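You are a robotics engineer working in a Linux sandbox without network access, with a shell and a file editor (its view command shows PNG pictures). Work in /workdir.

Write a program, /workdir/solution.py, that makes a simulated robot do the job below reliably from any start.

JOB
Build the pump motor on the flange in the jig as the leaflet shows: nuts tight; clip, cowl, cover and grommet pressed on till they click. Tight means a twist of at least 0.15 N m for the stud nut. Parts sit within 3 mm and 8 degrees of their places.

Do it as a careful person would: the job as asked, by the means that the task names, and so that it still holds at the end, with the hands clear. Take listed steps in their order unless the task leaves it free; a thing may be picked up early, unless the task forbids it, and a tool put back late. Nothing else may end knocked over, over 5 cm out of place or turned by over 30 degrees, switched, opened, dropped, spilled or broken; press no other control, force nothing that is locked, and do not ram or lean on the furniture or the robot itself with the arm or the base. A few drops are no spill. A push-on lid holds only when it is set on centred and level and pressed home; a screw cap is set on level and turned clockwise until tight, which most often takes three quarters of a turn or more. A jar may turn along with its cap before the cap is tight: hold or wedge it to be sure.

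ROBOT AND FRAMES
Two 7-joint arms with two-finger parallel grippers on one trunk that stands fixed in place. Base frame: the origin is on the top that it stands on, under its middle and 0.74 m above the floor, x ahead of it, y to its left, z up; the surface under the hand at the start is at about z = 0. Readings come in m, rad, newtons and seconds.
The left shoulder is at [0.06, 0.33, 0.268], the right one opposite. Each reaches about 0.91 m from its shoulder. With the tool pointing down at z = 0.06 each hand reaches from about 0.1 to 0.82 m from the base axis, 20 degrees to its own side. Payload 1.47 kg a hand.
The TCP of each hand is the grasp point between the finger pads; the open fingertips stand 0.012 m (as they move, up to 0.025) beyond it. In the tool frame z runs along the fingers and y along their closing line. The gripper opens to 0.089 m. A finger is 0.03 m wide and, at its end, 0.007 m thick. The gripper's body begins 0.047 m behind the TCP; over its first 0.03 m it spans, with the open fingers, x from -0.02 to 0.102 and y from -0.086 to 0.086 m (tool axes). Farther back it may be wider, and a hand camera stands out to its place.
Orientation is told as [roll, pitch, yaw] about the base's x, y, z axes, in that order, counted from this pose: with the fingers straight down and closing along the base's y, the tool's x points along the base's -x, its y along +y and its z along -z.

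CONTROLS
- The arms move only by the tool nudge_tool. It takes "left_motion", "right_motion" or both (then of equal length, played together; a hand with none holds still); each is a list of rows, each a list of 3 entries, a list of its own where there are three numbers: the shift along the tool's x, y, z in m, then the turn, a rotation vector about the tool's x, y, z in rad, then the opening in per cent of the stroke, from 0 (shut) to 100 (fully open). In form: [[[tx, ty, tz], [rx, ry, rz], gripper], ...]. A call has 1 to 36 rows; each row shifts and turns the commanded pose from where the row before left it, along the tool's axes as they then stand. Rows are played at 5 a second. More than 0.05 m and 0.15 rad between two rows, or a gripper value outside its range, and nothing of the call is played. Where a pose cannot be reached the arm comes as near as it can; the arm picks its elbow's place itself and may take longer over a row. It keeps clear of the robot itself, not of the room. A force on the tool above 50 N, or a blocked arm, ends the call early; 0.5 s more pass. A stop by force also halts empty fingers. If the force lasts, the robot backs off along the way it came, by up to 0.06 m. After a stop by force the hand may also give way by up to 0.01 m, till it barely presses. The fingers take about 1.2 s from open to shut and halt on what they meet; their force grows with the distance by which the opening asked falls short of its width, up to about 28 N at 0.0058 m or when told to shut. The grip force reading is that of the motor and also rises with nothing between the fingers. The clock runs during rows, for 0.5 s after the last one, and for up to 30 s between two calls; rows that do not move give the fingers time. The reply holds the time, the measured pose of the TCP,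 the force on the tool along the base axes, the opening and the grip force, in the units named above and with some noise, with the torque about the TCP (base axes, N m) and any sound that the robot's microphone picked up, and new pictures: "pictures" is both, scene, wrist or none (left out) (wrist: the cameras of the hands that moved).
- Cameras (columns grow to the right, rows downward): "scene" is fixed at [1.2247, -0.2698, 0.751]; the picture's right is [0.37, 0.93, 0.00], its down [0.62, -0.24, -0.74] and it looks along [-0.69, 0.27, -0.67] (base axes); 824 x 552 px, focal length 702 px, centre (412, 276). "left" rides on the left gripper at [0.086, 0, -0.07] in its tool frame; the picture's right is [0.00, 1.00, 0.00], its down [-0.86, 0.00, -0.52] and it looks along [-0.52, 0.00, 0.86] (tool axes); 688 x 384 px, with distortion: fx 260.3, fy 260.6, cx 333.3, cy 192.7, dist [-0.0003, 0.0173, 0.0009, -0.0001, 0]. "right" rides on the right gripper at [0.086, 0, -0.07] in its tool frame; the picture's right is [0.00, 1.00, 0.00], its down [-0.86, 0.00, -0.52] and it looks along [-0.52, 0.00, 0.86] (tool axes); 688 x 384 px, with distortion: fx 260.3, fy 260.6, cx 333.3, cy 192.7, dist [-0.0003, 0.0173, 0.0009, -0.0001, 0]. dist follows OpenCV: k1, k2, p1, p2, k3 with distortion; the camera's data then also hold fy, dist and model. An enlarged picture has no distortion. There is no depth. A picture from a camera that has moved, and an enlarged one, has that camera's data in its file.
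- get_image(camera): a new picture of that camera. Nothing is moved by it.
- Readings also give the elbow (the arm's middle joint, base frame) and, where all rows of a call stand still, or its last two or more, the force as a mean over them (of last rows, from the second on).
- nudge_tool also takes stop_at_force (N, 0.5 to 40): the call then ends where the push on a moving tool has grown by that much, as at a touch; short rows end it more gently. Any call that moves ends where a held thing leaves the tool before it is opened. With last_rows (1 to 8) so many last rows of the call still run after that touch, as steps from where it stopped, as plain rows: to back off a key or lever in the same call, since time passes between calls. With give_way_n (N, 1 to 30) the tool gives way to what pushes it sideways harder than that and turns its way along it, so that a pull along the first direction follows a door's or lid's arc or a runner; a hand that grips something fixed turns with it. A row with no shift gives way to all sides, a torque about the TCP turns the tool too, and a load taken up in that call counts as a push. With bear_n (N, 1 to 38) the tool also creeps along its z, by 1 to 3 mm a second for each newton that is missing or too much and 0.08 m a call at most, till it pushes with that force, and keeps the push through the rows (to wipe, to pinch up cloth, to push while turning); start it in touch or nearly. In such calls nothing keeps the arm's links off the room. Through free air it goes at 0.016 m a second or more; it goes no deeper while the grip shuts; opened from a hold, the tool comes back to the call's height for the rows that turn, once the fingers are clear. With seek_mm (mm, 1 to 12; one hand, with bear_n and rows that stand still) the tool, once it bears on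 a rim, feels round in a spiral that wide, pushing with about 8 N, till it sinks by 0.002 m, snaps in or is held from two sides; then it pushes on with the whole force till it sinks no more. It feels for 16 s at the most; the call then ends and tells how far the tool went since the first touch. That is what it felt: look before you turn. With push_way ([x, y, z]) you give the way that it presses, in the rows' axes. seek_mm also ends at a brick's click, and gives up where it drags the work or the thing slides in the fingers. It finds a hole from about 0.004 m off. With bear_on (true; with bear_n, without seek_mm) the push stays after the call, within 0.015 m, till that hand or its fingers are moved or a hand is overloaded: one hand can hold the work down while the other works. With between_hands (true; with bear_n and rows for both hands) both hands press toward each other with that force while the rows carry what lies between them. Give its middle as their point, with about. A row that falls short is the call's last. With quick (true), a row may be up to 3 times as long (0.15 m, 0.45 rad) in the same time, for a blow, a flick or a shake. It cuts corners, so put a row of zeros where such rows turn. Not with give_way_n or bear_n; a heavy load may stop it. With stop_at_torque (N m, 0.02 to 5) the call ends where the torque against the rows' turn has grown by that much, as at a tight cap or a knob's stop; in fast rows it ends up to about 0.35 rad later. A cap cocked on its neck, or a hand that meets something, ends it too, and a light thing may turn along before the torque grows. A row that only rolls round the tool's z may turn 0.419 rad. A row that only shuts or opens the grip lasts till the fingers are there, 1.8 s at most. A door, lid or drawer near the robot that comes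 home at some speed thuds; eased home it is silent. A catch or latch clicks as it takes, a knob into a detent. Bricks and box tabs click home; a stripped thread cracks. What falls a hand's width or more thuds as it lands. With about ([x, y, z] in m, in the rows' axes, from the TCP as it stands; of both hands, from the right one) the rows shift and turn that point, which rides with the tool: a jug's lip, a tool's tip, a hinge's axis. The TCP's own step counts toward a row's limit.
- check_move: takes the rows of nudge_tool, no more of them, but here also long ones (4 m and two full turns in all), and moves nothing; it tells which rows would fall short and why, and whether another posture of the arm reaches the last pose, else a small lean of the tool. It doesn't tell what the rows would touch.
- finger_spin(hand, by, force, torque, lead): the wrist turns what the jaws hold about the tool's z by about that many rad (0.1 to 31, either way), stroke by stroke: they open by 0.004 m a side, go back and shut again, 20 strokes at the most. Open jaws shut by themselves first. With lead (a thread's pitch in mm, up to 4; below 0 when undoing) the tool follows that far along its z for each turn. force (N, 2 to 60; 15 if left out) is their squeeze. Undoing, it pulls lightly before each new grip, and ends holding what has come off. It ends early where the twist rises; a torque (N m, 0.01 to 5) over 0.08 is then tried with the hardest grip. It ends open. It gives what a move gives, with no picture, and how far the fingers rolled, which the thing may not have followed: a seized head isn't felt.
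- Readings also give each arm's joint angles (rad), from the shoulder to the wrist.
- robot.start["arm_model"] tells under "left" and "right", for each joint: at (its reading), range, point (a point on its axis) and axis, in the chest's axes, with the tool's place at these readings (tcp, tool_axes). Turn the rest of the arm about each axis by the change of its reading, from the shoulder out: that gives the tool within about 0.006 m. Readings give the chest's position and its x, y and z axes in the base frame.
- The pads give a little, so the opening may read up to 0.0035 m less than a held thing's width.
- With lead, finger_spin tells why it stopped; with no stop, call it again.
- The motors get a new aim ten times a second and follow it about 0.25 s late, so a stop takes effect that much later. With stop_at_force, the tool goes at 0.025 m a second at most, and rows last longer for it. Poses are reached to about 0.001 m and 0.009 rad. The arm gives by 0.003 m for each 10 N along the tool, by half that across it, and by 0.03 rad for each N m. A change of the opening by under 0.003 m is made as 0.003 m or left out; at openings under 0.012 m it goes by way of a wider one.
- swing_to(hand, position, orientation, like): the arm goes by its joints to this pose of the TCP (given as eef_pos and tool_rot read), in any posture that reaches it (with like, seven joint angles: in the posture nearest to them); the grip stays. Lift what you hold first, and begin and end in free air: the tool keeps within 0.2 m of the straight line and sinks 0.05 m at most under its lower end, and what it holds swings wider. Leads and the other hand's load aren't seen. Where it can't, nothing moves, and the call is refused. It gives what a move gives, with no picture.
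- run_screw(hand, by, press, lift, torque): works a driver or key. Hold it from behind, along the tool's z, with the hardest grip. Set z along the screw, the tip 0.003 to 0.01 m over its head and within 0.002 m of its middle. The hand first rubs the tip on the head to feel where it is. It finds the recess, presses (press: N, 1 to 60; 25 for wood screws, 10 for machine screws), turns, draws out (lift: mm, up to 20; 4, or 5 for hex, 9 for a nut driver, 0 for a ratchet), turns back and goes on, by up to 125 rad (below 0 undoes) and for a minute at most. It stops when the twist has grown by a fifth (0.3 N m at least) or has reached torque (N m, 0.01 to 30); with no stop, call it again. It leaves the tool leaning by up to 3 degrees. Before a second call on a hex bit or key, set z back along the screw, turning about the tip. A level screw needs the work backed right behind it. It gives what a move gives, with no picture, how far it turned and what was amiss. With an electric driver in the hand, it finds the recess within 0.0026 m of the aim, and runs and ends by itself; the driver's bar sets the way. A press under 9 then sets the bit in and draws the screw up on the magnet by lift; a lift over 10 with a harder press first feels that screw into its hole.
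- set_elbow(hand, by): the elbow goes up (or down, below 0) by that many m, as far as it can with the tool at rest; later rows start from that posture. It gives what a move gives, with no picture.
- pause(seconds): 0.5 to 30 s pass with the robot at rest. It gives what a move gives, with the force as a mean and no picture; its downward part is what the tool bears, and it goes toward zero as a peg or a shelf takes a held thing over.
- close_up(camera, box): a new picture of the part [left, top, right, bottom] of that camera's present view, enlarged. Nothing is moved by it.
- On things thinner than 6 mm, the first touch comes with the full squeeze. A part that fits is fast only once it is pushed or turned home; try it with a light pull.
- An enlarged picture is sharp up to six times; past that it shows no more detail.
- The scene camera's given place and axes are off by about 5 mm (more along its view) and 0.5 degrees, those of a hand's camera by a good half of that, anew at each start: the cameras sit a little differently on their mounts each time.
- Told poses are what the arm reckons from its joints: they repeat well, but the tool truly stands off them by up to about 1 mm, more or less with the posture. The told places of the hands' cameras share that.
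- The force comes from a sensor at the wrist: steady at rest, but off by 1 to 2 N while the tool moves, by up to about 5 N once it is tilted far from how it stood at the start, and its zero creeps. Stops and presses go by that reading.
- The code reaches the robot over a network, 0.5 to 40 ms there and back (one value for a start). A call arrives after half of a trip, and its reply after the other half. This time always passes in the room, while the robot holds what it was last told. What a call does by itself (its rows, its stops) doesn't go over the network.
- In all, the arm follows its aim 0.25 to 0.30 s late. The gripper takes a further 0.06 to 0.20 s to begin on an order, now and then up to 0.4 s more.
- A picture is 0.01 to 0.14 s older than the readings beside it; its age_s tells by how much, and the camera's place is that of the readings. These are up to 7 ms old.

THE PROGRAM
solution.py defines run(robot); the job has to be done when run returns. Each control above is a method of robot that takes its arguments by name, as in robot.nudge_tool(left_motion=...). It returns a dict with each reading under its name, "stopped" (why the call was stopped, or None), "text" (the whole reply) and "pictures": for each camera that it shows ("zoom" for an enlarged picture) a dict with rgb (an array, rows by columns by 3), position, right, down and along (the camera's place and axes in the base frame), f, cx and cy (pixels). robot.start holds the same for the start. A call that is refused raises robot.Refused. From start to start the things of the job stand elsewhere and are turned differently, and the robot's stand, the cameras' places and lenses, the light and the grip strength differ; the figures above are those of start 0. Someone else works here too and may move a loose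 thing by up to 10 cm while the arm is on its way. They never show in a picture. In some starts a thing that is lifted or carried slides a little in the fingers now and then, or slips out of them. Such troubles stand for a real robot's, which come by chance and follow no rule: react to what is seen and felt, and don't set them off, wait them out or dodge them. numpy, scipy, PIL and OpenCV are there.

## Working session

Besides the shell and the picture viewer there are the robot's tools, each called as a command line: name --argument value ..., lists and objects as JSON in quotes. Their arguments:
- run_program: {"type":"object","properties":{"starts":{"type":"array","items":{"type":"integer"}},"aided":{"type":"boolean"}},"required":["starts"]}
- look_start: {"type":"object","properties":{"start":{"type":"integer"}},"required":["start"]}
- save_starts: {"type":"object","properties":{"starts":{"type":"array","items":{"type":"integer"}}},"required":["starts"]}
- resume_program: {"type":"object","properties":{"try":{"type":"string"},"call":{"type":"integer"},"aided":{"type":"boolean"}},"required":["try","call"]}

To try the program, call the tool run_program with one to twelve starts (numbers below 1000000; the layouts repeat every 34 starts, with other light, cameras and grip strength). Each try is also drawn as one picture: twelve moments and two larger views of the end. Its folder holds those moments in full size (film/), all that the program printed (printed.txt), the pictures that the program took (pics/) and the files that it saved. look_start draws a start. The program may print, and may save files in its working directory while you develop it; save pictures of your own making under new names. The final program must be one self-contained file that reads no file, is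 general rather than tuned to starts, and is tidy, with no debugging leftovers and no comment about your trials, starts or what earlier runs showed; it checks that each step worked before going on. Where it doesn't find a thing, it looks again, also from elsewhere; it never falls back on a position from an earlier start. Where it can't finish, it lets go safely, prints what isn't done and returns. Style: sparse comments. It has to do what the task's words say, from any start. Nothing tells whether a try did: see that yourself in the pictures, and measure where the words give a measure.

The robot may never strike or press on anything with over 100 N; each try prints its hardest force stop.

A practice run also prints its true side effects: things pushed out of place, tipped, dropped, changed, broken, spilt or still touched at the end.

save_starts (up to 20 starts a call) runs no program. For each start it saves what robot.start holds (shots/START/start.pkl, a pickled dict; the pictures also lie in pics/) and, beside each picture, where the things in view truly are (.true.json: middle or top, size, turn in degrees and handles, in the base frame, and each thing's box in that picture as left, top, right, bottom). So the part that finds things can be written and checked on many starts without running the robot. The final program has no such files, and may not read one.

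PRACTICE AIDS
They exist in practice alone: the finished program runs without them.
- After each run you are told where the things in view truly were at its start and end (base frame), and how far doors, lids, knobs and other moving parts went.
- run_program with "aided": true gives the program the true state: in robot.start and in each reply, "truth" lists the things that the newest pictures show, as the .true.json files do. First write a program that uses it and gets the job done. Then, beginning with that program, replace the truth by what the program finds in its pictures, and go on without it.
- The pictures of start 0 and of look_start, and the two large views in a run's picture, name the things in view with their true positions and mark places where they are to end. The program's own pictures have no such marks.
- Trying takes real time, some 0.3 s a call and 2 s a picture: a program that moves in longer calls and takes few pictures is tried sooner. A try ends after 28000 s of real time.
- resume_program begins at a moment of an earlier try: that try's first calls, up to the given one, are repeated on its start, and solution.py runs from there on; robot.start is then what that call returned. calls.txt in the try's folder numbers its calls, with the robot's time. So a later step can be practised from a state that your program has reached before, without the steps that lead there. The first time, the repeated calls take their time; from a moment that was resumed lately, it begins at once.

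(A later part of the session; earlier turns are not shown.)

```bash
cd /workdir; cat src/30_arm.py src/40_views.py src/45_edges.py
```

```text
# ---------------------------------------------------------------- the arms

STIFFNESS = np.array([1500, 1500, 1000, 1000, 1000, 800, 800])


def fingertip(opening):
    """How far the fingertips stand beyond the TCP."""
    return np.sqrt(0.055 ** 2 - (opening / 2 - 0.009) ** 2) - 0.03004


def grid(*axes):
    return np.stack(np.meshgrid(*axes, indexing="ij"), -1).reshape(-1, len(axes))


@lru_cache
def gripper_balls(opening):
    """Balls (x, y, z, radius) that fill the gripper, in the tool frame."""
    face, tip = opening / 2 / MM, fingertip(opening) / MM
    finger = np.vstack([grid(np.linspace(-12, 12, 7), (0, 7), (0,), (0,)),
                        grid(np.linspace(-16, 16, 9), (0, 7), (-4, -9, -16, -24, -32, -40), (0,)),
                        grid((-5, 0, 5), (10,), (-11, -17, -23, -29, -35), (3,)),
                        grid((-5, 5), (9,), (-47,), (9,)),
                        grid((0,), (20,), (-62,), (11,))]) + (0, face, tip, 0)
    corner = np.array([0, 49 + 0.3 * opening / MM, -52 - 0.25 * opening / MM, 12])
    finger = np.vstack([finger, corner, (corner + finger[-1]) / 2])
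    body = np.vstack([grid((-6, 13), np.linspace(-39, 39, 7), (-61,), (15,)),
                      grid((2,), (-26, 0, 26), (-85,), (30,)), grid((0,), (-15, 15), (-120,), (40,)),
                      grid((-42,), (0,), (-93, -112), (19,)),
                      [(0, 0, -160, 52), (93, 0, -81, 21), (72, 0, -98, 12), (55, 0, -109, 12)]])
    return np.vstack([finger, finger * (1, -1, 1, 1), body]) * MM


def rough_balls(opening):
    """The gripper with fewer and larger balls."""
    balls = gripper_balls(opening)
    fingers = grid((-0.009, 0.009), np.array([-1, 1]) * (opening / 2 + 0.004), fingertip(opening) - np.array([8, 20, 32]) * MM, (0.01,))
    return np.vstack([fingers, balls[balls[:, 3] > 0.005]])


def gripper_shape(opening):
    face, tip = opening / 2 / MM, fingertip(opening) / MM
    shape = Shape().box((-22, 29), (-54, 54), (-120, -45))
    for side in (-1, 1):
        shape.box((-16.5, 16.5), (side * (face + 0.2), side * (face + 14)), (tip - 41, tip + 0.3))
        shape.box((-15, 15), (side * (face - 1), side * (face + 40)), (tip - 75, tip - 38))
    return shape


class Arm:
    """Kinematics for many postures at once."""

    def __init__(self, start, side):
        model = start["arm_model"][side]
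        chest = frame(start["chest position"], np.array(start["chest axes"]).T)
        self.zero, self.limits = np.array(model["at"]), np.array(model["range"])
        self.points, self.axes = carry(chest, model["point"]), unit(np.array(model["axis"]) @ chest[:3, :3].T)
        self.tool = chest @ frame(model["tcp"], turn(turn_vector(np.array(model["tool_axes"]).T)))
        self.shoulder = self.points[0]
        self.cross = np.cross(np.eye(3), self.axes[:, None])
        self.links, self.balls = self.body()

    def body(self):
        shoulder, top, elbow, wrist, hand = self.points[[1, 2, 3, 5, 6]]
        forearm = self.axes[4] * ((elbow - wrist) @ self.axes[4])
        balls = [(0, shoulder * (1, 1, share), 0.06) for share in (0.1, 0.3, 0.5, 0.7)]
        upper = top - shoulder
        across, bend, tilt = self.axes[[1, 3, 5]] * np.sign(self.axes[0, 2]) * np.array([[1], [-1], [-1]])
        balls += [(1, shoulder, 0.062), (3, elbow, 0.06), (4, elbow + 0.07 * bend, 0.058), (5, wrist, 0.055)]
        balls += [(2, shoulder + share * upper + off * across, 0.058)
                  for share, off in ((0, 0.085), (0.2, 0.08), (0.38, 0.04), (0.55, 0), (0.78, 0))]
        balls += [(4, wrist + share * forearm + off * bend, 0.052)
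                  for share, off in ((0.88, 0.06), (0.75, 0.02), (0.58, 0), (0.42, 0))]
        balls += [(5, wrist + share * forearm + off * tilt, 0.048) for share, off in ((0.28, 0.03), (0.14, 0.06), (0, 0.06))]
        balls += [(6, hand - back * self.tool[:3, 2], 0.05) for back in (0.01, 0.06, 0.11)]
        return np.array([ball[0] for ball in balls]), np.array([[*ball[1], ball[2]] for ball in balls])

    def chain(self, joints):
        angles = (np.atleast_2d(joints) - self.zero)[..., None, None]
        steps = np.tile(np.eye(4), (len(angles), 8, 1, 1))
        turns = np.eye(3) + np.sin(angles) * self.cross + (1 - np.cos(angles)) * (self.cross @ self.cross)
        steps[:, 1:, :3, :3] = turns
        steps[:, 1:, :3, 3] = self.points - (turns @ self.points[..., None])[..., 0]
        for i in range(2, 8):
            steps[:, i] = steps[:, i - 1] @ steps[:, i]
        return steps

    def poses(self, joints):
        return self.chain(joints)[:, 7] @ self.tool

    def bulk(self, joints):
        """The arm's balls, without the gripper's, for each posture."""
        links = self.chain(joints)[:, self.links]
        centres = (links[..., :3, :3] @ self.balls[:, :3, None])[..., 0] + links[..., :3, 3]
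        return np.concatenate([centres, np.broadcast_to(self.balls[:, 3:], (*centres.shape[:2], 1))], -1)

    def guess(self, poses, swivel):
        way = poses[:, :2, 3] - 0.25 * poses[:, :2, 2] - self.shoulder[:2]
        joints = np.tile([0.0, 0.0, swivel, 1.5, 0.0, 1.4, 0.0], (len(poses), 1))
        joints[:, 0] = np.arctan2(way[:, 1], way[:, 0]) * np.sign(self.axes[0, 2]) - swivel
        tools = self.poses(joints)
        roll = np.einsum("nij,ni->nj", tools[:, :3, :2], poses[:, :3, 0])
        joints[:, 6] = np.arctan2(roll[:, 1], roll[:, 0]) * np.sign(self.axes[6] @ self.tool[:3, 2])
        return joints

    def slopes(self, links):
        """How the tool shifts and turns with each joint."""
        axes = (links[:, :7, :3, :3] @ self.axes[..., None])[..., 0]
        points = (links[:, :7, :3, :3] @ self.points[..., None])[..., 0] + links[:, :7, :3, 3]
        return np.concatenate([np.cross(axes, (links[:, 7] @ self.tool)[:, None, :3, 3] - points), axes], -1)

    def give(self, joints):
        """How far the tool gives to a force, in m to the newton."""
        shifts = self.slopes(self.chain(joints))[0, :, :3]
        return shifts.T @ (shifts / STIFFNESS[:, None]) + np.diag([0.15, 0.15, 0.3]) * MM

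    def solve(self, poses, joints):
        """Postures that reach the poses with the third joint left as given, and which of them do."""
        joints = np.array(np.broadcast_to(joints, (len(poses), 7)))
        for _ in range(30):
            links = self.chain(joints)
            tools = links[:, 7] @ self.tool
            swing = turn_vector(poses[:, :3, :3] @ tools[:, :3, :3].transpose(0, 2, 1))
            error = np.c_[poses[:, :3, 3] - tools[:, :3, 3], 0.3 * swing]
            if norm(error).max() < 1e-4:
                break
            slopes = self.slopes(links) * (1, 1, 1, 0.3, 0.3, 0.3)
            slopes[:, 2] = 0
            square = slopes.transpose(0, 2, 1) @ slopes + 1e-4 * np.eye(6)
            step = (slopes @ np.linalg.solve(square, error[..., None]))[..., 0]
            joints += step / np.maximum(np.abs(step).max(1, keepdims=True) / 0.4, 1)
            joints[:, 6] = wrap(joints[:, 6])
        return joints, (norm(error) < 1e-3) & (self.slack(joints) > 0.06)

    def slack(self, joints):
        """How far the postures keep from the joints' ends and from a straight or folded elbow."""
        ends = np.minimum(joints - self.limits[:, 0], self.limits[:, 1] - joints).min(-1)
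        return np.minimum(ends, 1.4 - np.abs(joints[..., 3] - 1.6))
# ---------------------------------------------------------------- pictures

# Mean and spread of log(R/G), log(B/G) and log(G), each counted from the bench's.
COLOURS = {
    "bench": [(0, 0, 0, 0.05, 0.04, 0.13), (0, 0, -0.3, 0.08, 0.06, 0.35)],
    "black": [(0.22, 0.1, -1.15, 0.13, 0.11, 0.5)],
    "plate": [(0.22, 0.1, -1.1, 0.13, 0.11, 0.5)],
    "steel": [(0.23, 0.12, 0.15, 0.06, 0.06, 0.45), (0.14, 0.06, -0.5, 0.1, 0.08, 0.5)],
    "ribbed": [(0.15, 0.08, -0.7, 0.12, 0.09, 0.7)],
    "white": [(0.23, 0.1, 0.25, 0.06, 0.06, 0.45)],
    "grey": [(0.23, 0.12, -0.1, 0.06, 0.05, 0.3)],
    "beige": [(0.28, -0.06, 0.3, 0.06, 0.08, 0.35)],
    "paper": [(0.27, 0.03, 0.25, 0.05, 0.05, 0.25)],
    "brass": [(0.42, -0.7, -0.2, 0.13, 0.28, 0.55)],
    "orange": [(0.75, -0.2, 0.05, 0.25, 0.22, 0.3)],
    "copper": [(0.6, -0.05, -1.1, 0.4, 0.2, 0.5)],
    "red": [(1.3, 0.03, -0.85, 0.3, 0.15, 0.45)],
    "teal": [(-0.6, 0.02, -0.75, 0.28, 0.09, 0.55)],
    "green": [(-0.52, -0.3, -0.2, 0.2, 0.1, 0.35)],
    "blue": [(-0.2, 0.7, -0.7, 0.3, 0.25, 0.35)],
}


def sample(image, pixels):
    spots = pixels.reshape(len(pixels), -1, 2).astype(np.float32)
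    values = cv2.remap(image, spots, None, cv2.INTER_LINEAR, borderMode=cv2.BORDER_REPLICATE)
    return values.reshape(*pixels.shape[:-1], *image.shape[2:])


def blurred(image, sigma):
    return cv2.GaussianBlur(image, (0, 0), sigma)


def grown(mask, by):
    return cv2.dilate(mask.astype(np.uint8), cv2.getStructuringElement(cv2.MORPH_ELLIPSE, (2 * by + 1,) * 2)) > 0


def picture_pose(picture):
    axes = np.c_[picture["right"], picture["down"], picture["along"]]
    return frame(picture["position"], turn(turn_vector(axes)))


class Mount:
    """How a camera truly sits against its told place, and how the bench looks to it."""

    def __init__(self, picture):
        self.pose = frame()
        self.learn_bench(picture["rgb"])

    def learn_bench(self, rgb):
        logs = np.log(rgb[::3, ::3].reshape(-1, 3) + 4.0)
        green = (np.abs(logs[:, 1] - logs[:, 0] - 0.3) < 0.15) & (logs[:, 1] - logs[:, 2] > 0.03)
        self.bench = np.median(logs[green], 0) if green.mean() > 0.03 else np.log([95.0, 121.0, 104.0])


class View:
    def __init__(self, picture, mount):
        self.rgb, self.mount, self.told = picture["rgb"], mount, picture_pose(picture)
        self.focal, self.centre = picture["f"], np.array([picture["cx"], picture["cy"]]) - 0.5
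        self.size = np.array(self.rgb.shape[1::-1])
        self.screens, self.balls, self.matches = [], np.zeros((0, 4)), {}

    @property
    def pose(self):
        return self.told @ self.mount.pose

    @property
    def eye(self):
        return self.pose[:3, 3]

    def pixels(self, points):
        seen = carry(inverse(self.pose), points)
        return seen[..., :2] / np.maximum(seen[..., 2:], 1e-3) * self.focal + self.centre

    def rays(self, pixels):
        flat = (pixels - self.centre) / self.focal
        return np.concatenate([flat, np.ones_like(flat[..., :1])], -1) @ self.pose[:3, :3].T

    def point(self, pixel, height):
        way = self.rays(pixel)
        return self.eye + way * (height - self.eye[2]) / way[..., 2:]

    def scale(self, point):
        """Pixels to the metre at a point."""
        return self.focal / max((point - self.eye) @ self.pose[:3, 2], 0.02)

    def inside(self, pixels, margin=0):
        return ((pixels >= margin) & (pixels <= self.size - 1 - margin)).all(-1)

    def hits(self, thing, pixels):
        back = inverse(thing.pose)
        return thing.shape.cast(carry(back, self.eye), self.rays(pixels) @ back[:3, :3].T)

    def box(self, thing):
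        corners = self.pixels(carry(thing.pose, grid(*thing.shape.extent.T)))
        return corners.min(0), corners.max(0)

    def may_hide(self, screen, thing):
        way, off = thing.middle - self.eye, screen.middle - self.eye
        return norm(off - way * np.clip(off @ way / (way @ way), 0, 1)) < screen.size + thing.size

    def outline(self, thing):
        mask = np.zeros(self.rgb.shape[:2], bool)
        low, high = (np.clip(corner, 0, self.size).astype(int) for corner in self.box(thing))
        if (high > low).all():
            count = np.minimum(high - low, 140)
            spots = grid((np.arange(count[1]) + 0.5) / count[1], (np.arange(count[0]) + 0.5) / count[0])[:, ::-1]
            hit = np.isfinite(self.hits(thing, low + spots * (high - low) - 0.5)).any(0).reshape(count[::-1])
            mask[low[1]:high[1], low[0]:high[0]] = cv2.resize(hit.astype(np.uint8), tuple(high - low)) > 0
        return mask

    @cached_property
    def arms(self):
        mask = np.zeros(self.rgb.shape[:2], np.uint8)
        for ball, pixel in zip(self.balls, self.pixels(self.balls[:, :3])):
            way = ball[:3] - self.eye
            slant = way @ self.pose[:3, 2] / norm(way)
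            if slant > 0.5:
                radius = (ball[3] + 0.006) * self.scale(ball[:3]) / slant
                cv2.circle(mask, tuple(int(x) for x in pixel), int(radius), 1, -1)
        return mask > 0

    @cached_property
    def robot(self):
        """Where the robot stands in the picture."""
        return self.arms | self.covered(self.screens, 5)

    def covered(self, things, margin):
        return grown(np.any([np.zeros(self.rgb.shape[:2], bool), *map(self.outline, things)], 0), margin)

    @cached_property
    def tones(self):
        return blurred(np.sqrt(self.rgb.astype(np.float32) / 255), 0.8)

    @cached_property
    def tints(self):
        logs = np.log(blurred(self.rgb.astype(np.float32), 0.6) + 4) - self.mount.bench.astype(np.float32)
        tints = np.dstack([logs[..., 0] - logs[..., 1], logs[..., 2] - logs[..., 1], logs[..., 1]])
        coarse = cv2.resize(tints, None, fx=0.125, fy=0.125, interpolation=cv2.INTER_AREA)
        drift = np.zeros_like(coarse)
        for spread, sigma in (((0.08, 0.07, 0.5), 25), ((0.06, 0.05, 0.25), 7)):
            weights = np.exp(-0.5 * (((coarse - drift) / np.float32(spread)) ** 2).sum(-1, keepdims=True))
            drift += blurred((coarse - drift) * weights, sigma) / (blurred(weights, sigma)[..., None] + 0.03)
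        return tints - cv2.resize(drift, tuple(self.size))

    def density(self, colour):
        total = 0
        for row in np.float32(COLOURS[colour]):
            far = cv2.transform(np.square((self.tints - row[:3]) / row[3:]), np.ones((1, 3)))
            total = total + (1 + far / 12) ** -7.5 / (15.7 * row[3:].prod())
        return total / len(COLOURS[colour])

    @cached_property
    def bench(self):
        return self.density("bench")

    def match(self, colour):
        """For each pixel, the chance that it has this colour rather than the bench's or any other."""
        if colour not in self.matches:
            if colour == "bench":
                self.matches[colour] = self.bench / (self.bench + 2)
            else:
                density = self.density(colour)
                self.matches[colour] = density / (density + 0.5 * self.bench + 0.12)
        return self.matches[colour]


# ---------------------------------------------------------------- finding things by colour and outline

def likeness(view, thing, masked, reach):
    """The best agreement with the picture within reach of the thing's place, and the pose that has it."""
    low, high = view.box(thing)
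    step = int(max(np.ceil(np.sqrt((high - low).prod()) / 36), 1))
    if step > 60 or (high - low).min() < 4:
        return 0.0, thing.pose
    columns, rows = (np.arange(int(low[i]) - 3 * step, int(high[i]) + 4 * step, step) for i in (0, 1))
    spots = grid(rows, columns)[:, ::-1]
    hits = view.hits(thing, spots)
    body = np.isfinite(hits).any(0)
    halo = (grown(body.reshape(len(rows), -1), 3) & ~grown(body.reshape(len(rows), -1), 1)).ravel()
    colours = np.array(thing.shape.colours, object)[hits.argmin(0)]
    span = reach * view.scale(thing.middle)
    stride = int(max(span // 4, 1))
    shifts = grid(*[np.arange(-int(span / stride + 0.5), int(span / stride + 0.5) + 1) * stride] * 2)

    def total(image, chosen):
        pixels = spots[chosen] + shifts[:, None]
        x, y = np.clip(pixels, 0, view.size - 1).transpose(2, 0, 1)
        shown = view.inside(pixels) & ~masked[y, x]
        return (image[y, x] * shown).sum(1), shown.sum(1)

    sums = [total(view.match(colour), body & (colours == colour)) for colour in set(colours[body]) - {None}]
    agree, shown = np.sum(sums, 0)
    bench, around = total(view.match("bench"), halo)
    hidden = (body & (colours != None)).sum() - shown
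    scores = agree / (shown + 0.3 * hidden + 1e-6) * (0.3 + 0.7 * bench / (around + 0.15 * (halo.sum() - around)))
    best = scores.argmax()
    moved = view.point(view.pixels(thing.middle) + shifts[best], thing.middle[2]) - thing.middle
    return scores[best], shifted(thing.pose, moved)


def settle(view, thing, masked, reach):
    """Tries the places within reach and all turns."""
    name, period = thing.name, PERIODS.get(thing.name)
    yaws = np.arange(0, period, 0.27) if period else [0.0]
    score, pose = max((likeness(view, Thing(name, level(*thing.place, yaw)), masked, reach) for yaw in yaws),
                      key=lambda found: found[0])
    for share in (0.3, 0.1):
        yaws = np.array([-0.35, 0, 0.35]) * share if period else [0.0]
        score, pose = max((likeness(view, Thing(name, pose @ level(yaw=yaw)), masked, reach * share) for yaw in yaws),
                          key=lambda found: found[0])
    return score, Thing(name, pose)


def candidates(view, name, masked, area, count):
    """Places in the area (x, y, radius) where a patch of the thing's colours stands out."""
    shape = SHAPES[name]
    colours, height, width = LOOKS.get(name, (shape.colours[:1], shape.height / 2, shape.radius))
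    cell = max(width / 4, 0.002)
    steps = np.arange(-area[2] - 3 * width, area[2] + 3 * width, cell)
    points = grid(area[0] + steps, area[1] + steps, (height,)).reshape(len(steps), len(steps), 3)
    pixels = view.pixels(points)
    paint = sample(np.max([view.match(colour) for colour in colours], 0) * ~masked, pixels) * view.inside(pixels)
    paint = blurred(paint, 0.55 * width / cell) - blurred(paint, 1.5 * width / cell)
    near = np.ones((2 * int(width / cell) + 1,) * 2, np.uint8)
    peaks = (paint >= cv2.dilate(paint, near)) & (paint > 0.1) & (norm(points[..., :2] - area[:2]) < area[2])
    return [point * (1, 1, 0) for point in points[peaks][np.argsort(-paint[peaks])[:count]]]


# What stands out in a thing of several colours: these colours, at this height, over this radius.
LOOKS = {
    "jig": (["plate", "steel", "beige"], 0.02, 0.075),
    "stator": (["teal", "black"], 0.04, 0.04),
    "shield": (["steel"], 0.014, 0.03),
    "rotor": (["ribbed", "steel"], 0.06, 0.018),
    "stand": (["beige"], 0.01, 0.024),
    "socket": (["beige"], 0.002, 0.018),
    "cover": (["black"], 0.012, 0.022),
    "capacitor": (["white", "blue", "black"], 0.02, 0.012),
    "connector": (["green"], 0.018, 0.011),
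    "bearing": (["orange"], 0.008, 0.012),
}


def spot(view, name, masked, area, count=5):
    """Likely things of this kind in the area, the likeliest first, with their scores."""
    reach = {"stator": 0.035, "jig": 0.03, "rotor": 0.016}.get(name, 0.01)
    found = [settle(view, Thing(name, frame(place)), masked, reach) for place in candidates(view, name, masked, area, count)]
    return sorted(found, key=lambda item: -item[0])


def evidence(views, colour, points):
    """Mean match of each row of points, from -1 to 1; what cannot be seen counts as 0."""
    total = 0
    for view in views:
        pixels = view.pixels(points)
        paint = (2 * blurred(view.match(colour), 1.5) - 1) * ~view.robot
        total = total + (sample(paint.astype(np.float32), pixels) * view.inside(pixels)).mean(-1)
    return total / len(views)


def find_leaflet(views, jig):
    """The leaflet's pose, at the middle of its lower edge, and how well it shows there."""
    along = np.linspace(-0.205, 0.205, 12)
    sheet = np.vstack([grid(along, (0,), (0.006, 0.1, 0.2, 0.29)), grid((-0.21, 0.21), (0,), np.linspace(0.02, 0.28, 8))])
    rim = np.vstack([grid(along, (0,), (0.325,)), grid((-0.24, 0.24), (0,), np.linspace(0.03, 0.28, 6))])
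    lean = leaflet(frame())[0].pose
    sheet, rim, front = carry(lean, sheet), carry(lean, rim), grid(along, (-0.012,), (0,))
    trials = grid(np.arange(-0.15, 0.16, 0.03), np.arange(0.13, 0.36, 0.02), np.arange(0, 2 * np.pi, 0.1))
    for spread in (0.02, 0.007, None):
        poses = np.array([level(*jig.place, yaw) @ level(x, y) for x, y, yaw in trials])
        on, off, before = (points @ poses[:, :3, :3].transpose(0, 2, 1) + poses[:, None, :3, 3] for points in (sheet, rim, front))
        scores = evidence(views, "paper", on) - 0.4 * evidence(views, "paper", off) + 0.4 * evidence(views, "bench", before)
        if spread:
            trials = trials[scores.argmax()] + grid(*[np.linspace(-1.5, 1.5, 9) * spread] * 3) * (2, 1, 3)
    return poses[scores.argmax()], scores.max()


def find_wall(views, sheet):
    """The partition behind the leaflet, put as near as it can be where its foot does not show."""
    trials = grid(np.arange(0.19, 0.33, 0.005), np.arange(-0.12, 0.121, 0.01))
    poses = np.array([sheet @ level(0, y, 0, yaw) for y, yaw in trials])
    along = np.r_[np.linspace(-0.7, -0.24, 20), np.linspace(0.24, 0.7, 20)]
    near, far = (grid(along, (y,), (0,)) @ poses[:, :3, :3].transpose(0, 2, 1) + poses[:, None, :3, 3] for y in (-0.015, 0.015))
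    scores = evidence(views, "bench", near) - evidence(views, "bench", far) - 0.3 * trials[:, 0] - 0.2 * np.abs(trials[:, 1])
    return Thing("wall", poses[scores.argmax()], Shape().box((-1500, 1500), (-8, 45), (0, 520)))
# ---------------------------------------------------------------- measuring things by their edges

def freedom(across, up, lean, yaw):
    """How far a fit may be expected to move a thing, in mm and degrees."""
    return np.r_[np.array([across, across, up]) * MM, np.radians([lean, lean, yaw])]


def shown_edges(view, thing, screens):
    """The edge points that the camera can see: in the thing's frame, as pixels, and their normals."""
    points, tangents = thing.shape.edges(carry(inverse(thing.pose), view.eye))
    spots = carry(thing.pose, points)
    pixels = view.pixels(spots)
    ways = unit(view.pixels(carry(thing.pose, points + 1e-4 * tangents)) - pixels)
    shown = view.inside(pixels, 4) & ~thing.shape.hides(thing.pose, view.eye, spots, 0.25 * MM)
    for screen in [*screens, *view.screens]:
        if screen is not thing and view.may_hide(screen, thing):
            shown &= ~screen.shape.hides(screen.pose, view.eye, spots, -0.2 * MM)
    shown[shown] = ~view.arms[pixels[shown, 1].astype(int), pixels[shown, 0].astype(int)]
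    return points[shown], pixels[shown], ways[shown, ::-1] * (-1, 1)


def best_shift(view, pixels, normals, span):
    """The shift in the picture, up to span pixels, that lays the points on edges of their own slant."""
    stride = max(span / 12, 1.0)
    image = blurred(view.tones, 0.6 * stride)
    shifts = grid(*[np.arange(-span, span + 0.1, stride)] * 2)
    keep = slice(None, None, max(len(pixels) // 160, 1))
    spots, across = pixels[keep, None] + shifts, stride * normals[keep, None]
    along = across[..., ::-1] * (-1, 1)
    step, slide = (norm(sample(image, spots + way) - sample(image, spots - way)) for way in (across, along))
    return shifts[(np.maximum(step - slide, 0) / (step + 0.025)).mean(0).argmax()], stride


def nearest_edges(view, pixels, normals, reach):
    """How far along its normal each point is from an edge of the picture, and that edge's strength."""
    offsets = np.arange(-reach - 1, reach + 1.01, 0.5)
    spots = pixels[:, None] + offsets[:, None] * normals[:, None]
    along = 2 * normals[:, None, ::-1] * (-1, 1)
    tones = sum(sample(view.tones, spots + side * along) for side in (-1, 0, 1)) / 3
    slope, offsets = norm(tones[:, 2:] - tones[:, :-2]), offsets[2:-2]
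    left, middle, right = slope[:, :-2], slope[:, 1:-1], slope[:, 2:]
    merit = ((middle >= left) & (middle > right) & (middle > 0.005)) * np.sqrt(middle) * np.exp(-1.4 * (offsets / reach) ** 2)
    best = np.arange(len(merit)), merit.argmax(1)
    finer = 0.25 * (left - right)[best] / np.minimum((left - 2 * middle + right)[best], -1e-9)
    found = merit[best] > 0
    return (offsets[best[1]] + finer) * found, middle[best] * found


def fit(thing, views, leeway, search, screens=(), mount_leeway=None):
    """Lays the thing's edges on those in the views and tells which share of them is there.

    With mount_leeway the place of the views' camera is fitted too."""
    mount = views[0].mount
    prior = np.r_[leeway, np.full(6, 1e-7) if mount_leeway is None else mount_leeway]
    moved, support = np.zeros(12), 0.0
    for stage, reach in enumerate((5, 5, 3, 2, 2)):
        rows = []
        for view in views:
            points, pixels, normals = shown_edges(view, thing, screens)
            if len(points) < 12:
                continue
            scale, shift, stride = view.scale(thing.middle), np.zeros(2), 1
            if stage == 0 and search * scale > 3:
                shift, stride = best_shift(view, pixels, normals, search * scale)
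            offsets, strength = nearest_edges(view, pixels + shift, normals, max(reach, 1.5 * stride))
            seen = carry(inverse(view.pose) @ thing.pose, points)
            slope = np.c_[normals, -(normals * seen[:, :2]).sum(1) / seen[:, 2]] * view.focal / seen[:, 2:]
            own, levers = slope @ view.pose[:3, :3].T, points @ thing.pose[:3, :3].T
            noise = np.hypot(0.35, 0.04 * MM * scale)
            rows.append(np.c_[own, np.cross(levers, own), -slope, np.cross(slope, seen), offsets + normals @ shift,
                              strength, np.full((len(points), 2), (noise, 20 / len(points)))])
        if not rows:
            return 0.0
        rows = np.vstack(rows)
        slopes, (offsets, strength, noise, share) = rows[:, :12] * prior, rows[:, 12:].T
        step = np.zeros(12)
        for i in range(8):
            width = 1e3 if stage == i == 0 else noise * reach * (4 if stage == 0 and i < 3 else 0.7)
            weights = share * strength / (strength + 0.02) / noise ** 2 / (1 + ((offsets - slopes @ step) / width) ** 2) ** 2
            step = np.linalg.solve(slopes.T @ (slopes * weights[:, None]) + np.eye(12), slopes.T @ (weights * offsets) - moved)
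        moved += step
        shift, swing, seat = np.split(step * prior, (3, 6))
        thing.pose, mount.pose = frame(thing.place + shift, turn(swing) @ thing.pose[:3, :3]), stepped(mount.pose, seat)
        close = np.abs(offsets - slopes @ step) < 2.2 * noise
        support = np.average(close * strength ** 2 / (strength ** 2 + 0.012 ** 2), weights=share)
    return support
```

```bash
cd /workdir; cat src/50_hand.py src/60_cell.py
```

```text
# ---------------------------------------------------------------- moving a hand

STROKE = 0.0888


class Trouble(Exception):
    """A step did not work."""


class Lost(Trouble):
    """The part is no longer in the hand."""


def gap(balls, things):
    """For each set of balls, its least distance from the things, up to 0.05 m."""
    least = np.full(len(balls), 0.05)
    for thing in things:
        near = norm(balls[..., :3] - thing.middle) - balls[..., 3] < thing.size + 0.05
        if near.any():
            np.minimum.at(least, np.nonzero(near)[0], thing.distance(balls[near][:, :3]) - balls[near][:, 3])
    return least


def apart(balls, others):
    return (norm(balls[..., :, None, :3] - others[..., None, :, :3]) - balls[..., :, None, 3] - others[..., None, :, 3]).min((-1, -2))


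def placed(balls, poses):
    centres = balls[:, :3] @ poses[:, :3, :3].transpose(0, 2, 1) + poses[:, None, :3, 3]
    return np.concatenate([centres, np.broadcast_to(balls[:, 3:], (*centres.shape[:2], 1))], -1)


def hull_balls(thing):
    """A few balls that hold a thing, in its own frame."""
    radius, height = thing.shape.radius, thing.shape.height
    if radius < 0.02:
        return grid((0,), (0,), np.linspace(0.8 * radius, height, int(height / radius) + 2), (radius,))
    around = np.arange(12) * np.pi / 6
    ring = np.c_[np.cos(around), np.sin(around)] * (radius - 0.006)
    return np.array([(*xy, z, 0.008) for xy in [*ring, *ring[::2] / 2] for z in (0.006, height - 0.006)])


def line(start, goal, step=0.04):
    swing = turn_vector(start[:3, :3].T @ goal[:3, :3])
    way = goal[:3, 3] - start[:3, 3]
    count = int(np.ceil(max(norm(way) / step, norm(swing) / 0.14, 1)))
    return [frame(start[:3, 3] + way * share, start[:3, :3] @ turn(swing * share)) for share in np.arange(1, count + 1) / count]


class Hand:
    def __init__(self, cell, side):
        self.cell, self.robot, self.side = cell, cell.robot, side
        self.arm = Arm(self.robot.start, side)
        picture = self.robot.start["pictures"][side]
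        self.mount, self.camera = Mount(picture), inverse(self.pose) @ picture_pose(picture)
        self.aim, self.asked, self.tare = self.pose, STROKE, np.zeros(6)
        self.held = self.hold = self.width = self.supposed = None
        self.calibrated = False

    def reading(self, name):
        return np.array(self.cell.readings[f"{self.side}_{name}"])

    @property
    def pose(self):
        return frame(self.reading("eef_pos"), Rotation.from_euler("xyz", self.reading("tool_rot")).as_matrix() @ DOWN)

    @property
    def joints(self):
        return self.reading("joint angles")

    @property
    def opening(self):
        return float(self.reading("opening"))

    @property
    def load(self):
        """Force and torque on the tool, counted from those at the last touch's beginning."""
        return np.r_[self.reading("ft_force"), self.reading("wrist_torque")] - self.tare

    @property
    def other(self):
        return next(hand for hand in self.cell.hands if hand is not self)

    def balls(self):
        joints = self.joints if self.supposed is None else self.supposed
        return np.vstack([self.arm.bulk(joints)[0], placed(rough_balls(self.opening), self.arm.poses(joints))[0]])

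    def heed(self, reply):
        self.cell.readings = reply
        log(self, reply)  # DEV
        self.cell.heard += reply["text"].lower().count("click")
        if self.held:
            if self.opening < max(self.width - 0.004, self.asked + 0.0005) or "left the tool" in (reply["stopped"] or ""):
                part, self.held, self.aim = self.held, None, self.pose
                self.cell.forget(part, fallen=True)
                raise Lost(f"the {part.name} slipped out of the {self.side} hand")
            self.held.pose = self.pose @ self.hold
        return reply["stopped"]

    def play(self, poses, opening=None, **options):
        """Goes through the poses; tells why it stopped, if it did."""
        self.asked = self.asked if opening is None else float(np.clip(opening, 0, STROKE))
        for first in range(0, len(poses), 36):
            rows = []
            for pose in poses[first:first + 36]:
                step, self.aim = inverse(self.aim) @ pose, pose
                rows.append([step[:3, 3].tolist(), turn_vector(step[:3, :3]).tolist(), 100 * self.asked / STROKE])
            stopped = self.heed(self.robot.nudge_tool(**{f"{self.side}_motion": rows}, **options))
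            if stopped:
                self.aim = self.pose
                return stopped
        return None

    def move(self, pose, step=0.04, opening=None, **options):
        """A straight move from free air, counted from where the hand truly is."""
        if norm(self.aim[:3, 3] - self.pose[:3, 3]) > 0.0006:
            self.aim = self.pose
        return self.play(line(self.aim, pose, step), opening, **options)

    def rise(self, by, step=0.03, opening=None):
        return self.play(line(self.aim, shifted(self.aim, by * UP), step), opening)

    def grip(self, opening):
        self.play([self.aim], opening)

    def touch(self, pose, force, step=0.002):
        """Moves towards the pose till it meets something; tells whether it did."""
        self.tare = self.tare + self.load
        return bool(self.play(line(self.aim, pose, step), stop_at_force=force))

    def press(self, force, floor, steady=False):
        """Pushes down ever harder, giving way to all sides, till it bears the force, has sunk to the floor or hears a click."""
        give, place, heard, stalled = self.arm.give(self.joints), self.pose[:3, 3], self.cell.heard, 0
        for _ in range(40):
            push, twist = self.load[:3], self.load[5]
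            stalled += push[2] > force - 1.5
            easy = steady or norm(push[:2]) < 1 + 0.1 * force and abs(twist) < 0.04
            if stalled > (1 if easy else 3) or self.pose[2, 3] < floor or self.cell.heard > heard:
                break
            way = give @ (push - min(max(push[2], 0) + 7, force) * UP) + 0.6 * steady * (place - self.pose[:3, 3]) * (1, 1, 0)
            way[2] = max(way[2], floor - self.pose[2, 3] - 0.004)
            self.play([frame(self.aim[:3, 3] + way, turn(np.clip(0.08 * twist, -0.02, 0.02) * UP) @ self.aim[:3, :3])])

    def ease(self):
        """Takes the push off."""
        self.play(line(self.aim, frame(self.pose[:3, 3], self.aim[:3, :3]), 0.008))

    def spin(self, by, torque, lead):
        stopped = self.heed(self.robot.finger_spin(hand=self.side, by=by, force=15, torque=torque, lead=lead))
        self.aim, self.asked = self.pose, self.opening
        return stopped or ""

    def look(self, point=None, radius=None):
        return self.cell.look(self, point, radius)

    def gaps(self, joints, opening=None, fingers=True):
        """For each posture, how near the arm, the gripper and its load come to things, the robot and the clutter."""
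        arm, links = self.arm.bulk(joints), self.arm.links
        tool = rough_balls(max(self.opening, self.asked) if opening is None else opening)
        if not fingers:
            tool = tool[tool[:, 2] < -0.075]
        elif self.held:
            tool = np.vstack([tool, placed(hull_balls(self.held), self.hold[None])[0]])
        tool = placed(tool, self.arm.poses(joints))
        moving = np.concatenate([arm[:, links > 2], tool], 1)
        things = [thing for thing in self.cell.everything() if thing is not self.held]
        return np.c_[gap(tool, things), gap(arm[:, links > 2], things), gap(arm[:, links == 2], things) + 0.015,
                     apart(moving, self.other.balls()), apart(tool, arm[:, links < 3]),
                     (moving[..., 2] - moving[..., 3]).min(1) + 0.01 - self.cell.clutter * fingers]

    def room(self, joints, opening=None, fingers=True):
        behind = ~self.cell.before_wall(self.arm.poses(joints)[:, :3, 3])
        return self.gaps(joints, opening, fingers).min(1) - behind

    def passable(self, start, goal, ends):
        """Whether the straight way between two postures is free; near the ends it may be as tight as they are."""
        path = np.linspace(start, goal, int(np.abs(goal - start).max() / 0.025) + 3)
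        slopes = np.array([0.06, 0.02, 0.02, 0.03, 0.03, 0.06])
        needed = np.min([gaps - 0.003 + np.outer(np.abs(path - end)[:, :6].max(1), slopes) for end, gaps in ends], 0)
        return all((self.gaps(path[::every]) > np.minimum(needed[::every], 0.022)).all() for every in (8, 1))

    def raised(self, joints, by):
        for inward in (0, 0.4, 0.9):
            pose = self.arm.poses(joints)[0]
            way = UP - inward * unit((pose[:3, 3] - self.arm.shoulder) * (1, 1, 0))
            found, good = self.arm.solve(shifted(pose, by * way)[None], joints)
            if good[0] and np.abs(found[0] - joints).max() < 1.2:
                return found[0]
        return joints

    def route(self, goal):
        """Postures by which the goal is reached without touching anything."""
        start = self.joints
        ends = [(end, self.gaps(end)[0]) for end in (start, goal)]
        if self.passable(start, goal, ends):
            return [goal]
        leaving, arriving = ([end] + [over for over in (self.raised(end, by) for by in (0.05, 0.11, 0.18, 0.27))
                                      if over is not end and self.passable(end, over, ends)] for end in (start, goal))
        for i, j in sorted(np.ndindex(len(leaving), len(arriving)), key=sum)[1:]:
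            if self.passable(leaving[i], arriving[j], ends):
                return [leaving[i]][:i] + [arriving[j]][:j] + [goal]
        chance = np.random.default_rng(0)
        for attempt in range(400):
            first, last = leaving[chance.integers(len(leaving))], arriving[chance.integers(len(arriving))]
            via = first + (last - first) * chance.random(7) + chance.normal(0, 0.2 + attempt / 800, 7) * (1, 1, 1, 1, 0.4, 0.6, 1)
            via[1] -= 0.5 * chance.random()
            upright = not self.held or self.arm.poses(via)[0, 2, 2] < -0.6
            if upright and self.arm.slack(via) > 0.1 and self.passable(first, via, ends) and self.passable(via, last, ends):
                return [step for step in (first, via, last) if step is not start and step is not goal] + [goal]
        raise Trouble(f"the {self.side} arm finds no free way")

    def swing(self, goal, splits=3):
        start = self.joints
        path = self.arm.poses(np.linspace(start, goal, 9))[:, :3, 3]
        bow = norm(path - np.linspace(path[0], path[-1], 9)).max()
        if bow < 0.12 or not splits:
            pose = self.arm.poses(goal)[0]
            angles = Rotation.from_matrix(pose[:3, :3] @ DOWN).as_euler("xyz")
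            try:
                self.aim = pose  # DEV
                stopped = self.heed(self.robot.swing_to(hand=self.side, position=pose[:3, 3].tolist(),
                                                        orientation=angles.tolist(), like=goal.tolist()))
            except self.robot.Refused as refusal:
                self.aim = self.pose; _n[0] += 1; say("refused", refusal)  # DEV
                if not splits:
                    raise Trouble(f"the {self.side} arm cannot swing there: {refusal}")
            else:
                self.aim = self.pose if stopped else pose
                if stopped:
                    raise Trouble(f"the {self.side} arm was stopped: {stopped}")
                return
        self.swing((start + goal) / 2, splits - 1)
        self.swing(goal, splits - 1)

    def travel(self, goal):
        for joints in self.route(goal):
            self.swing(joints)

    def postures(self, poses):
        """For each pose a posture with a level elbow, or else with a swivelled one, and whether there is any."""
        poses = np.array(poses)
        joints, good = self.arm.solve(poses, self.arm.guess(poses, 0.0))
        for swivel in (0.5, -0.5):
            again = ~good & (np.abs(joints[:, 6]) > 2.9)
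            if again.any():
                joints[again], good[again] = self.arm.solve(poses[again], self.arm.guess(poses[again], swivel))
        return joints, good
# ---------------------------------------------------------------- the bench and what is on it

def tool_pose(place, yaw, tilt=0.0):
    """Fingers down, the camera towards yaw; a tilt leans the fingers that way."""
    return frame(place, turn((0, 0, yaw + np.pi)) @ DOWN @ turn((0, tilt, 0)))


def heading(way):
    return np.arctan2(way[1], way[0])


class Cell:
    def __init__(self, robot):
        self.robot, self.readings, self.heard = robot, robot.start, 0
        self.scene = Mount(robot.start["pictures"]["scene"])
        self.hands = [Hand(self, side) for side in ("left", "right")]
        self.mast, self.furniture, self.jig, self.active = mast(), [], None, None
        self.loose, self.built, self.fallen = [], [], set()

    def everything(self):
        return [*self.mast, *self.furniture, *self.standing()]

    @property
    def clutter(self):
        """The height of the tallest loose thing, seen or not: the hands travel above it."""
        used = [thing.name for thing in [self.jig, *self.built, *(hand.held for hand in self.hands)] if thing]
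        return max(shape.height for name, shape in SHAPES.items() if used.count(name) < COUNTS[name])

    def forget(self, thing, fallen=False):
        self.loose = [other for other in self.loose if other is not thing]
        if fallen:
            self.fallen.add(thing.name)

    def ready(self):
        return [hand for hand in self.hands if hand.calibrated]

    def standing(self):
        held = [hand.held for hand in self.hands]
        return [thing for thing in [self.jig, *self.built, *self.loose] if thing and thing not in held]

    def look(self, hand=None, point=None, radius=None):
        """A picture by the hand's camera, or by the scene camera: all of it, or so far round a point."""
        start = self.robot.start["pictures"][hand.side if hand else "scene"]
        mount = hand.mount if hand else self.scene
        whole = View(start, mount)
        if hand:
            whole.told = hand.pose @ hand.camera
        centre, half = whole.size / 2, whole.size / 2
        if point is not None:
            way = unit(point - whole.eye) @ whole.pose[:3, :3]
            half = half * np.clip(radius * whole.scale(point) / max(way[2], 0.5) / half[1], 1 / 6, 1)
            centre = np.clip(whole.pixels(point), half, whole.size - half)
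        box = [int(round(x)) for x in (*(centre - half), *(centre + half))]
        view = View(self.robot.close_up(camera=hand.side if hand else "scene", box=box)["pictures"]["zoom"], mount)
        view.screens = list(self.mast)
        view.balls = np.vstack([each.balls() for each in self.hands if each is not hand])
        if hand:
            view.screens.append(Thing("gripper", hand.pose, gripper_shape(hand.opening)))
            view.balls = np.vstack([view.balls, hand.arm.bulk(hand.joints)[0, hand.arm.links < 2]])
        keep(self, view, hand)  # DEV
        return view

    def look_at(self, hand, thing, margin=0.006):
        return self.look(hand, thing.middle, thing.size + margin)

    def masked(self, view, but=None):
        others = [thing for thing in self.standing() if thing is not but]
        return view.robot | view.covered(others, 1) | view.covered(self.furniture[:2], 4)

    # ------------------------------------------------------------ getting to know the place

    def first_look(self):
        views = [self.look(hand) for hand in (None, *self.hands)]
        found = [item for view in views for item in spot(view, "jig", view.robot, np.array([0.45, 0, 0.5]))]
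        score, self.jig = max(found, key=lambda item: item[0], default=(0, None))
        if score < 0.62:
            raise Trouble("the jig is not to be seen")
        self.map_furniture(views)
        return views

    def map_furniture(self, views):
        sheet, _ = find_leaflet(views, self.jig)
        self.furniture = [*leaflet(sheet), find_wall(views, sheet)]
        say("leaflet", sheet[:2, 3], np.degrees(yaw_of(sheet)), "wall", (inverse(sheet) @ self.furniture[2].pose)[1, 3])  # DEV

    def before_wall(self, points):
        return carry(inverse(self.furniture[2].pose), points)[..., 1] < 0

    def parking(self, hand, away_from=None):
        """Postures that keep the arm far from the work, the best first."""
        work = np.array([self.jig.place, self.jig.place if away_from is None else away_from])
        column = np.array([(*place[:2], z, 0.0) for place in work for z in (0.15, 0.3, 0.45)])
        poses = [tool_pose(hand.arm.shoulder * (1, 1, 0) + (reach * np.cos(a), reach * np.sin(a), 0.37), a + roll)
                 for a in np.arange(-2.8, 2.81, 0.2) for reach in (0.24, 0.32) for roll in (1.57, -1.57)]
        joints, good = hand.postures(poses)
        joints = np.vstack([hand.joints, joints[good]])
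        tool = placed(rough_balls(STROKE), hand.arm.poses(joints))
        balls = np.concatenate([hand.arm.bulk(joints)[:, hand.arm.links > 2], tool], 1)
        merit = np.minimum(apart(balls, column), 0.3) + 4 * np.minimum(hand.room(joints, STROKE), 0.03)
        merit -= 0.015 * np.abs(joints - hand.joints).max(1) + 0.02 * (np.arange(len(joints)) > 0)
        return joints[np.argsort(-merit)[:6]]

    def activate(self, hand, place=None):
        """Gives this hand the room: the other is folded away."""
        self.active, other = hand, hand.other
        for joints in self.parking(other, place):
            try:
                if not np.array_equal(joints, other.joints):
                    other.travel(joints)
                return
            except Trouble:
                continue

    @contextmanager
    def other_parked(self, hand, place):
        """For planning: takes the other arm as folded away."""
        hand.other.supposed = self.parking(hand.other, place)[0]
        try:
            yield
        finally:
            hand.other.supposed = None

    def visit(self, hand, poses):
        """Goes to each pose that the hand can get to."""
        joints, good = hand.postures(poses)
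        joints = joints[good & (hand.room(joints) > 0.012)]
        order = np.argsort(joints[:, 6]) if len(joints) else []
        for goal in joints[order[::-1] if hand.joints[6] > 0 else order]:
            try:
                hand.travel(goal)
            except Trouble:
                continue
            yield

    def calibrate(self, hand):
        """Finds the jig and the camera's true seat from views on all sides."""
        self.activate(hand)
        outward = heading(self.jig.place - hand.arm.shoulder)
        poses = [tool_pose(self.jig.place, outward + roll) @ frame(offset)
                 for roll, offset in ((0.6, (0, 0.04, -0.175)), (1.9, (-0.02, -0.04, -0.175)), (3.14, (0, 0, -0.23)),
                                      (-1.9, (0.02, 0.04, -0.175)), (-0.6, (0, -0.04, -0.175)))]
        close, wide = [], []
        for _ in self.visit(hand, poses):
            close.append(self.look(hand, self.jig.place + 0.05 * UP, 0.08))
            wide.append(self.look(hand))
        if len(close) < 3:
            raise Trouble(f"the {hand.side} hand cannot get round the jig")
        hand.mount.learn_bench(np.vstack([view.rgb for view in wide]))
        if not hand.other.calibrated:
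            self.jig = max((settle(view, self.jig, view.robot, 0.025) for view in wide), key=lambda item: item[0])[1]
        for search in (0.008, 0.002):
            support = fit(self.jig, close, freedom(5, 0.05, 0.01, 3), search, self.loose, freedom(3, 3, 0.4, 0.4))
            if not hand.other.calibrated:
                turned = [Thing("jig", self.jig.pose @ level(yaw=i * np.pi / 2)) for i in range(4)]
                self.jig = max(turned, key=lambda jig: fit(jig, close, freedom(1, 0.05, 0.01, 0.5), 0, self.loose))
        say("calibrated", hand.side, len(close), support, self.jig.place / MM, np.degrees(yaw_of(self.jig.pose)), hand.mount.pose[:3, 3] / MM, turn_vector(hand.mount.pose[:3, :3]) / MM)  # DEV
        if support < 0.45:
            raise Trouble("the jig cannot be measured")
        hand.calibrated = True
        return wide

    # ------------------------------------------------------------ finding the parts

    def missing(self):
        known = [thing.name for thing in [self.jig, *self.built, *self.loose]]
        return [name for name in SHAPES if known.count(name) < COUNTS[name]]

    def confirm(self, hand, thing, reach):
        """Looks closely at a thing, corrects its pose and tells how sure it is to be there."""
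        view = self.look_at(hand, thing, reach + 0.004)
        masked, screens = self.masked(view, thing), [other for other in self.standing() if other is not thing]
        trials = [Thing(thing.name, thing.pose), Thing(thing.name, likeness(view, thing, masked, reach)[1])]
        scores = [fit(trial, [view], freedom(5, 0.4, 0.01, 5 if thing.name in PERIODS else 0.01), search, screens)
                  * likeness(view, trial, masked, 0)[0] for trial, search in zip(trials, (reach, 0.003))]
        best = int(np.argmax(scores))
        note("confirm", view, trials[best], scores[best], screens)  # DEV
        say("  confirm", thing.name, np.round(scores, 2), trials[best].place / MM, "moved", (trials[best].place - thing.place) / MM)  # DEV
        if scores[best] > SURE:
            thing.pose = trials[best].pose
        return scores[best]

    def scan(self, hand, view=None):
        """Adds the missing things that this camera sees from where it is."""
        view = view or self.look(hand)
        masked, area = self.masked(view), np.r_[self.jig.place[:2], 0.68]
        found = [item for name in self.missing() for item in spot(view, name, masked, area, COUNTS[name] + 3)]
        for score, thing in sorted(found, key=lambda item: -item[0]):
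            free = all(other.distance(thing.middle[None])[0] > 0.004 for other in self.standing())
            if score > 0.45 and free and self.before_wall(thing.place) and thing.name in self.missing():
                say("  try", thing.name, round(score, 2))  # DEV
                if self.confirm(hand, thing, 0.006) > SURE:
                    self.loose.append(thing)

    def survey(self, wanted=None):
        """Looks from one place after another till the wanted things are found."""
        def done():
            return not set(self.missing()) & set(wanted or SHAPES)

        hands = sorted(self.ready(), key=lambda hand: norm(hand.pose[:3, 3] - self.jig.place))
        self.scan(self.active)
        for radius in (0.0, 0.22, 0.38):
            for hand in hands[:1] if radius == 0 else hands:
                if not done():
                    self.activate(hand)
                    turns = np.arange(0.5, 2 * np.pi, np.pi / (2 if radius == 0 else 4)) + heading(self.jig.place - hand.arm.shoulder)
                    poses = [tool_pose(self.jig.place + (radius * np.cos(a), radius * np.sin(a), 0.3 - radius / 5), a + np.pi * (radius < 0.3))
                             for a in turns]
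                    for _ in self.visit(hand, poses):
                        self.scan(hand)
                        if done():
                            break
                    else:
                        self.scan(None)
        return done()


SURE = 0.33
```

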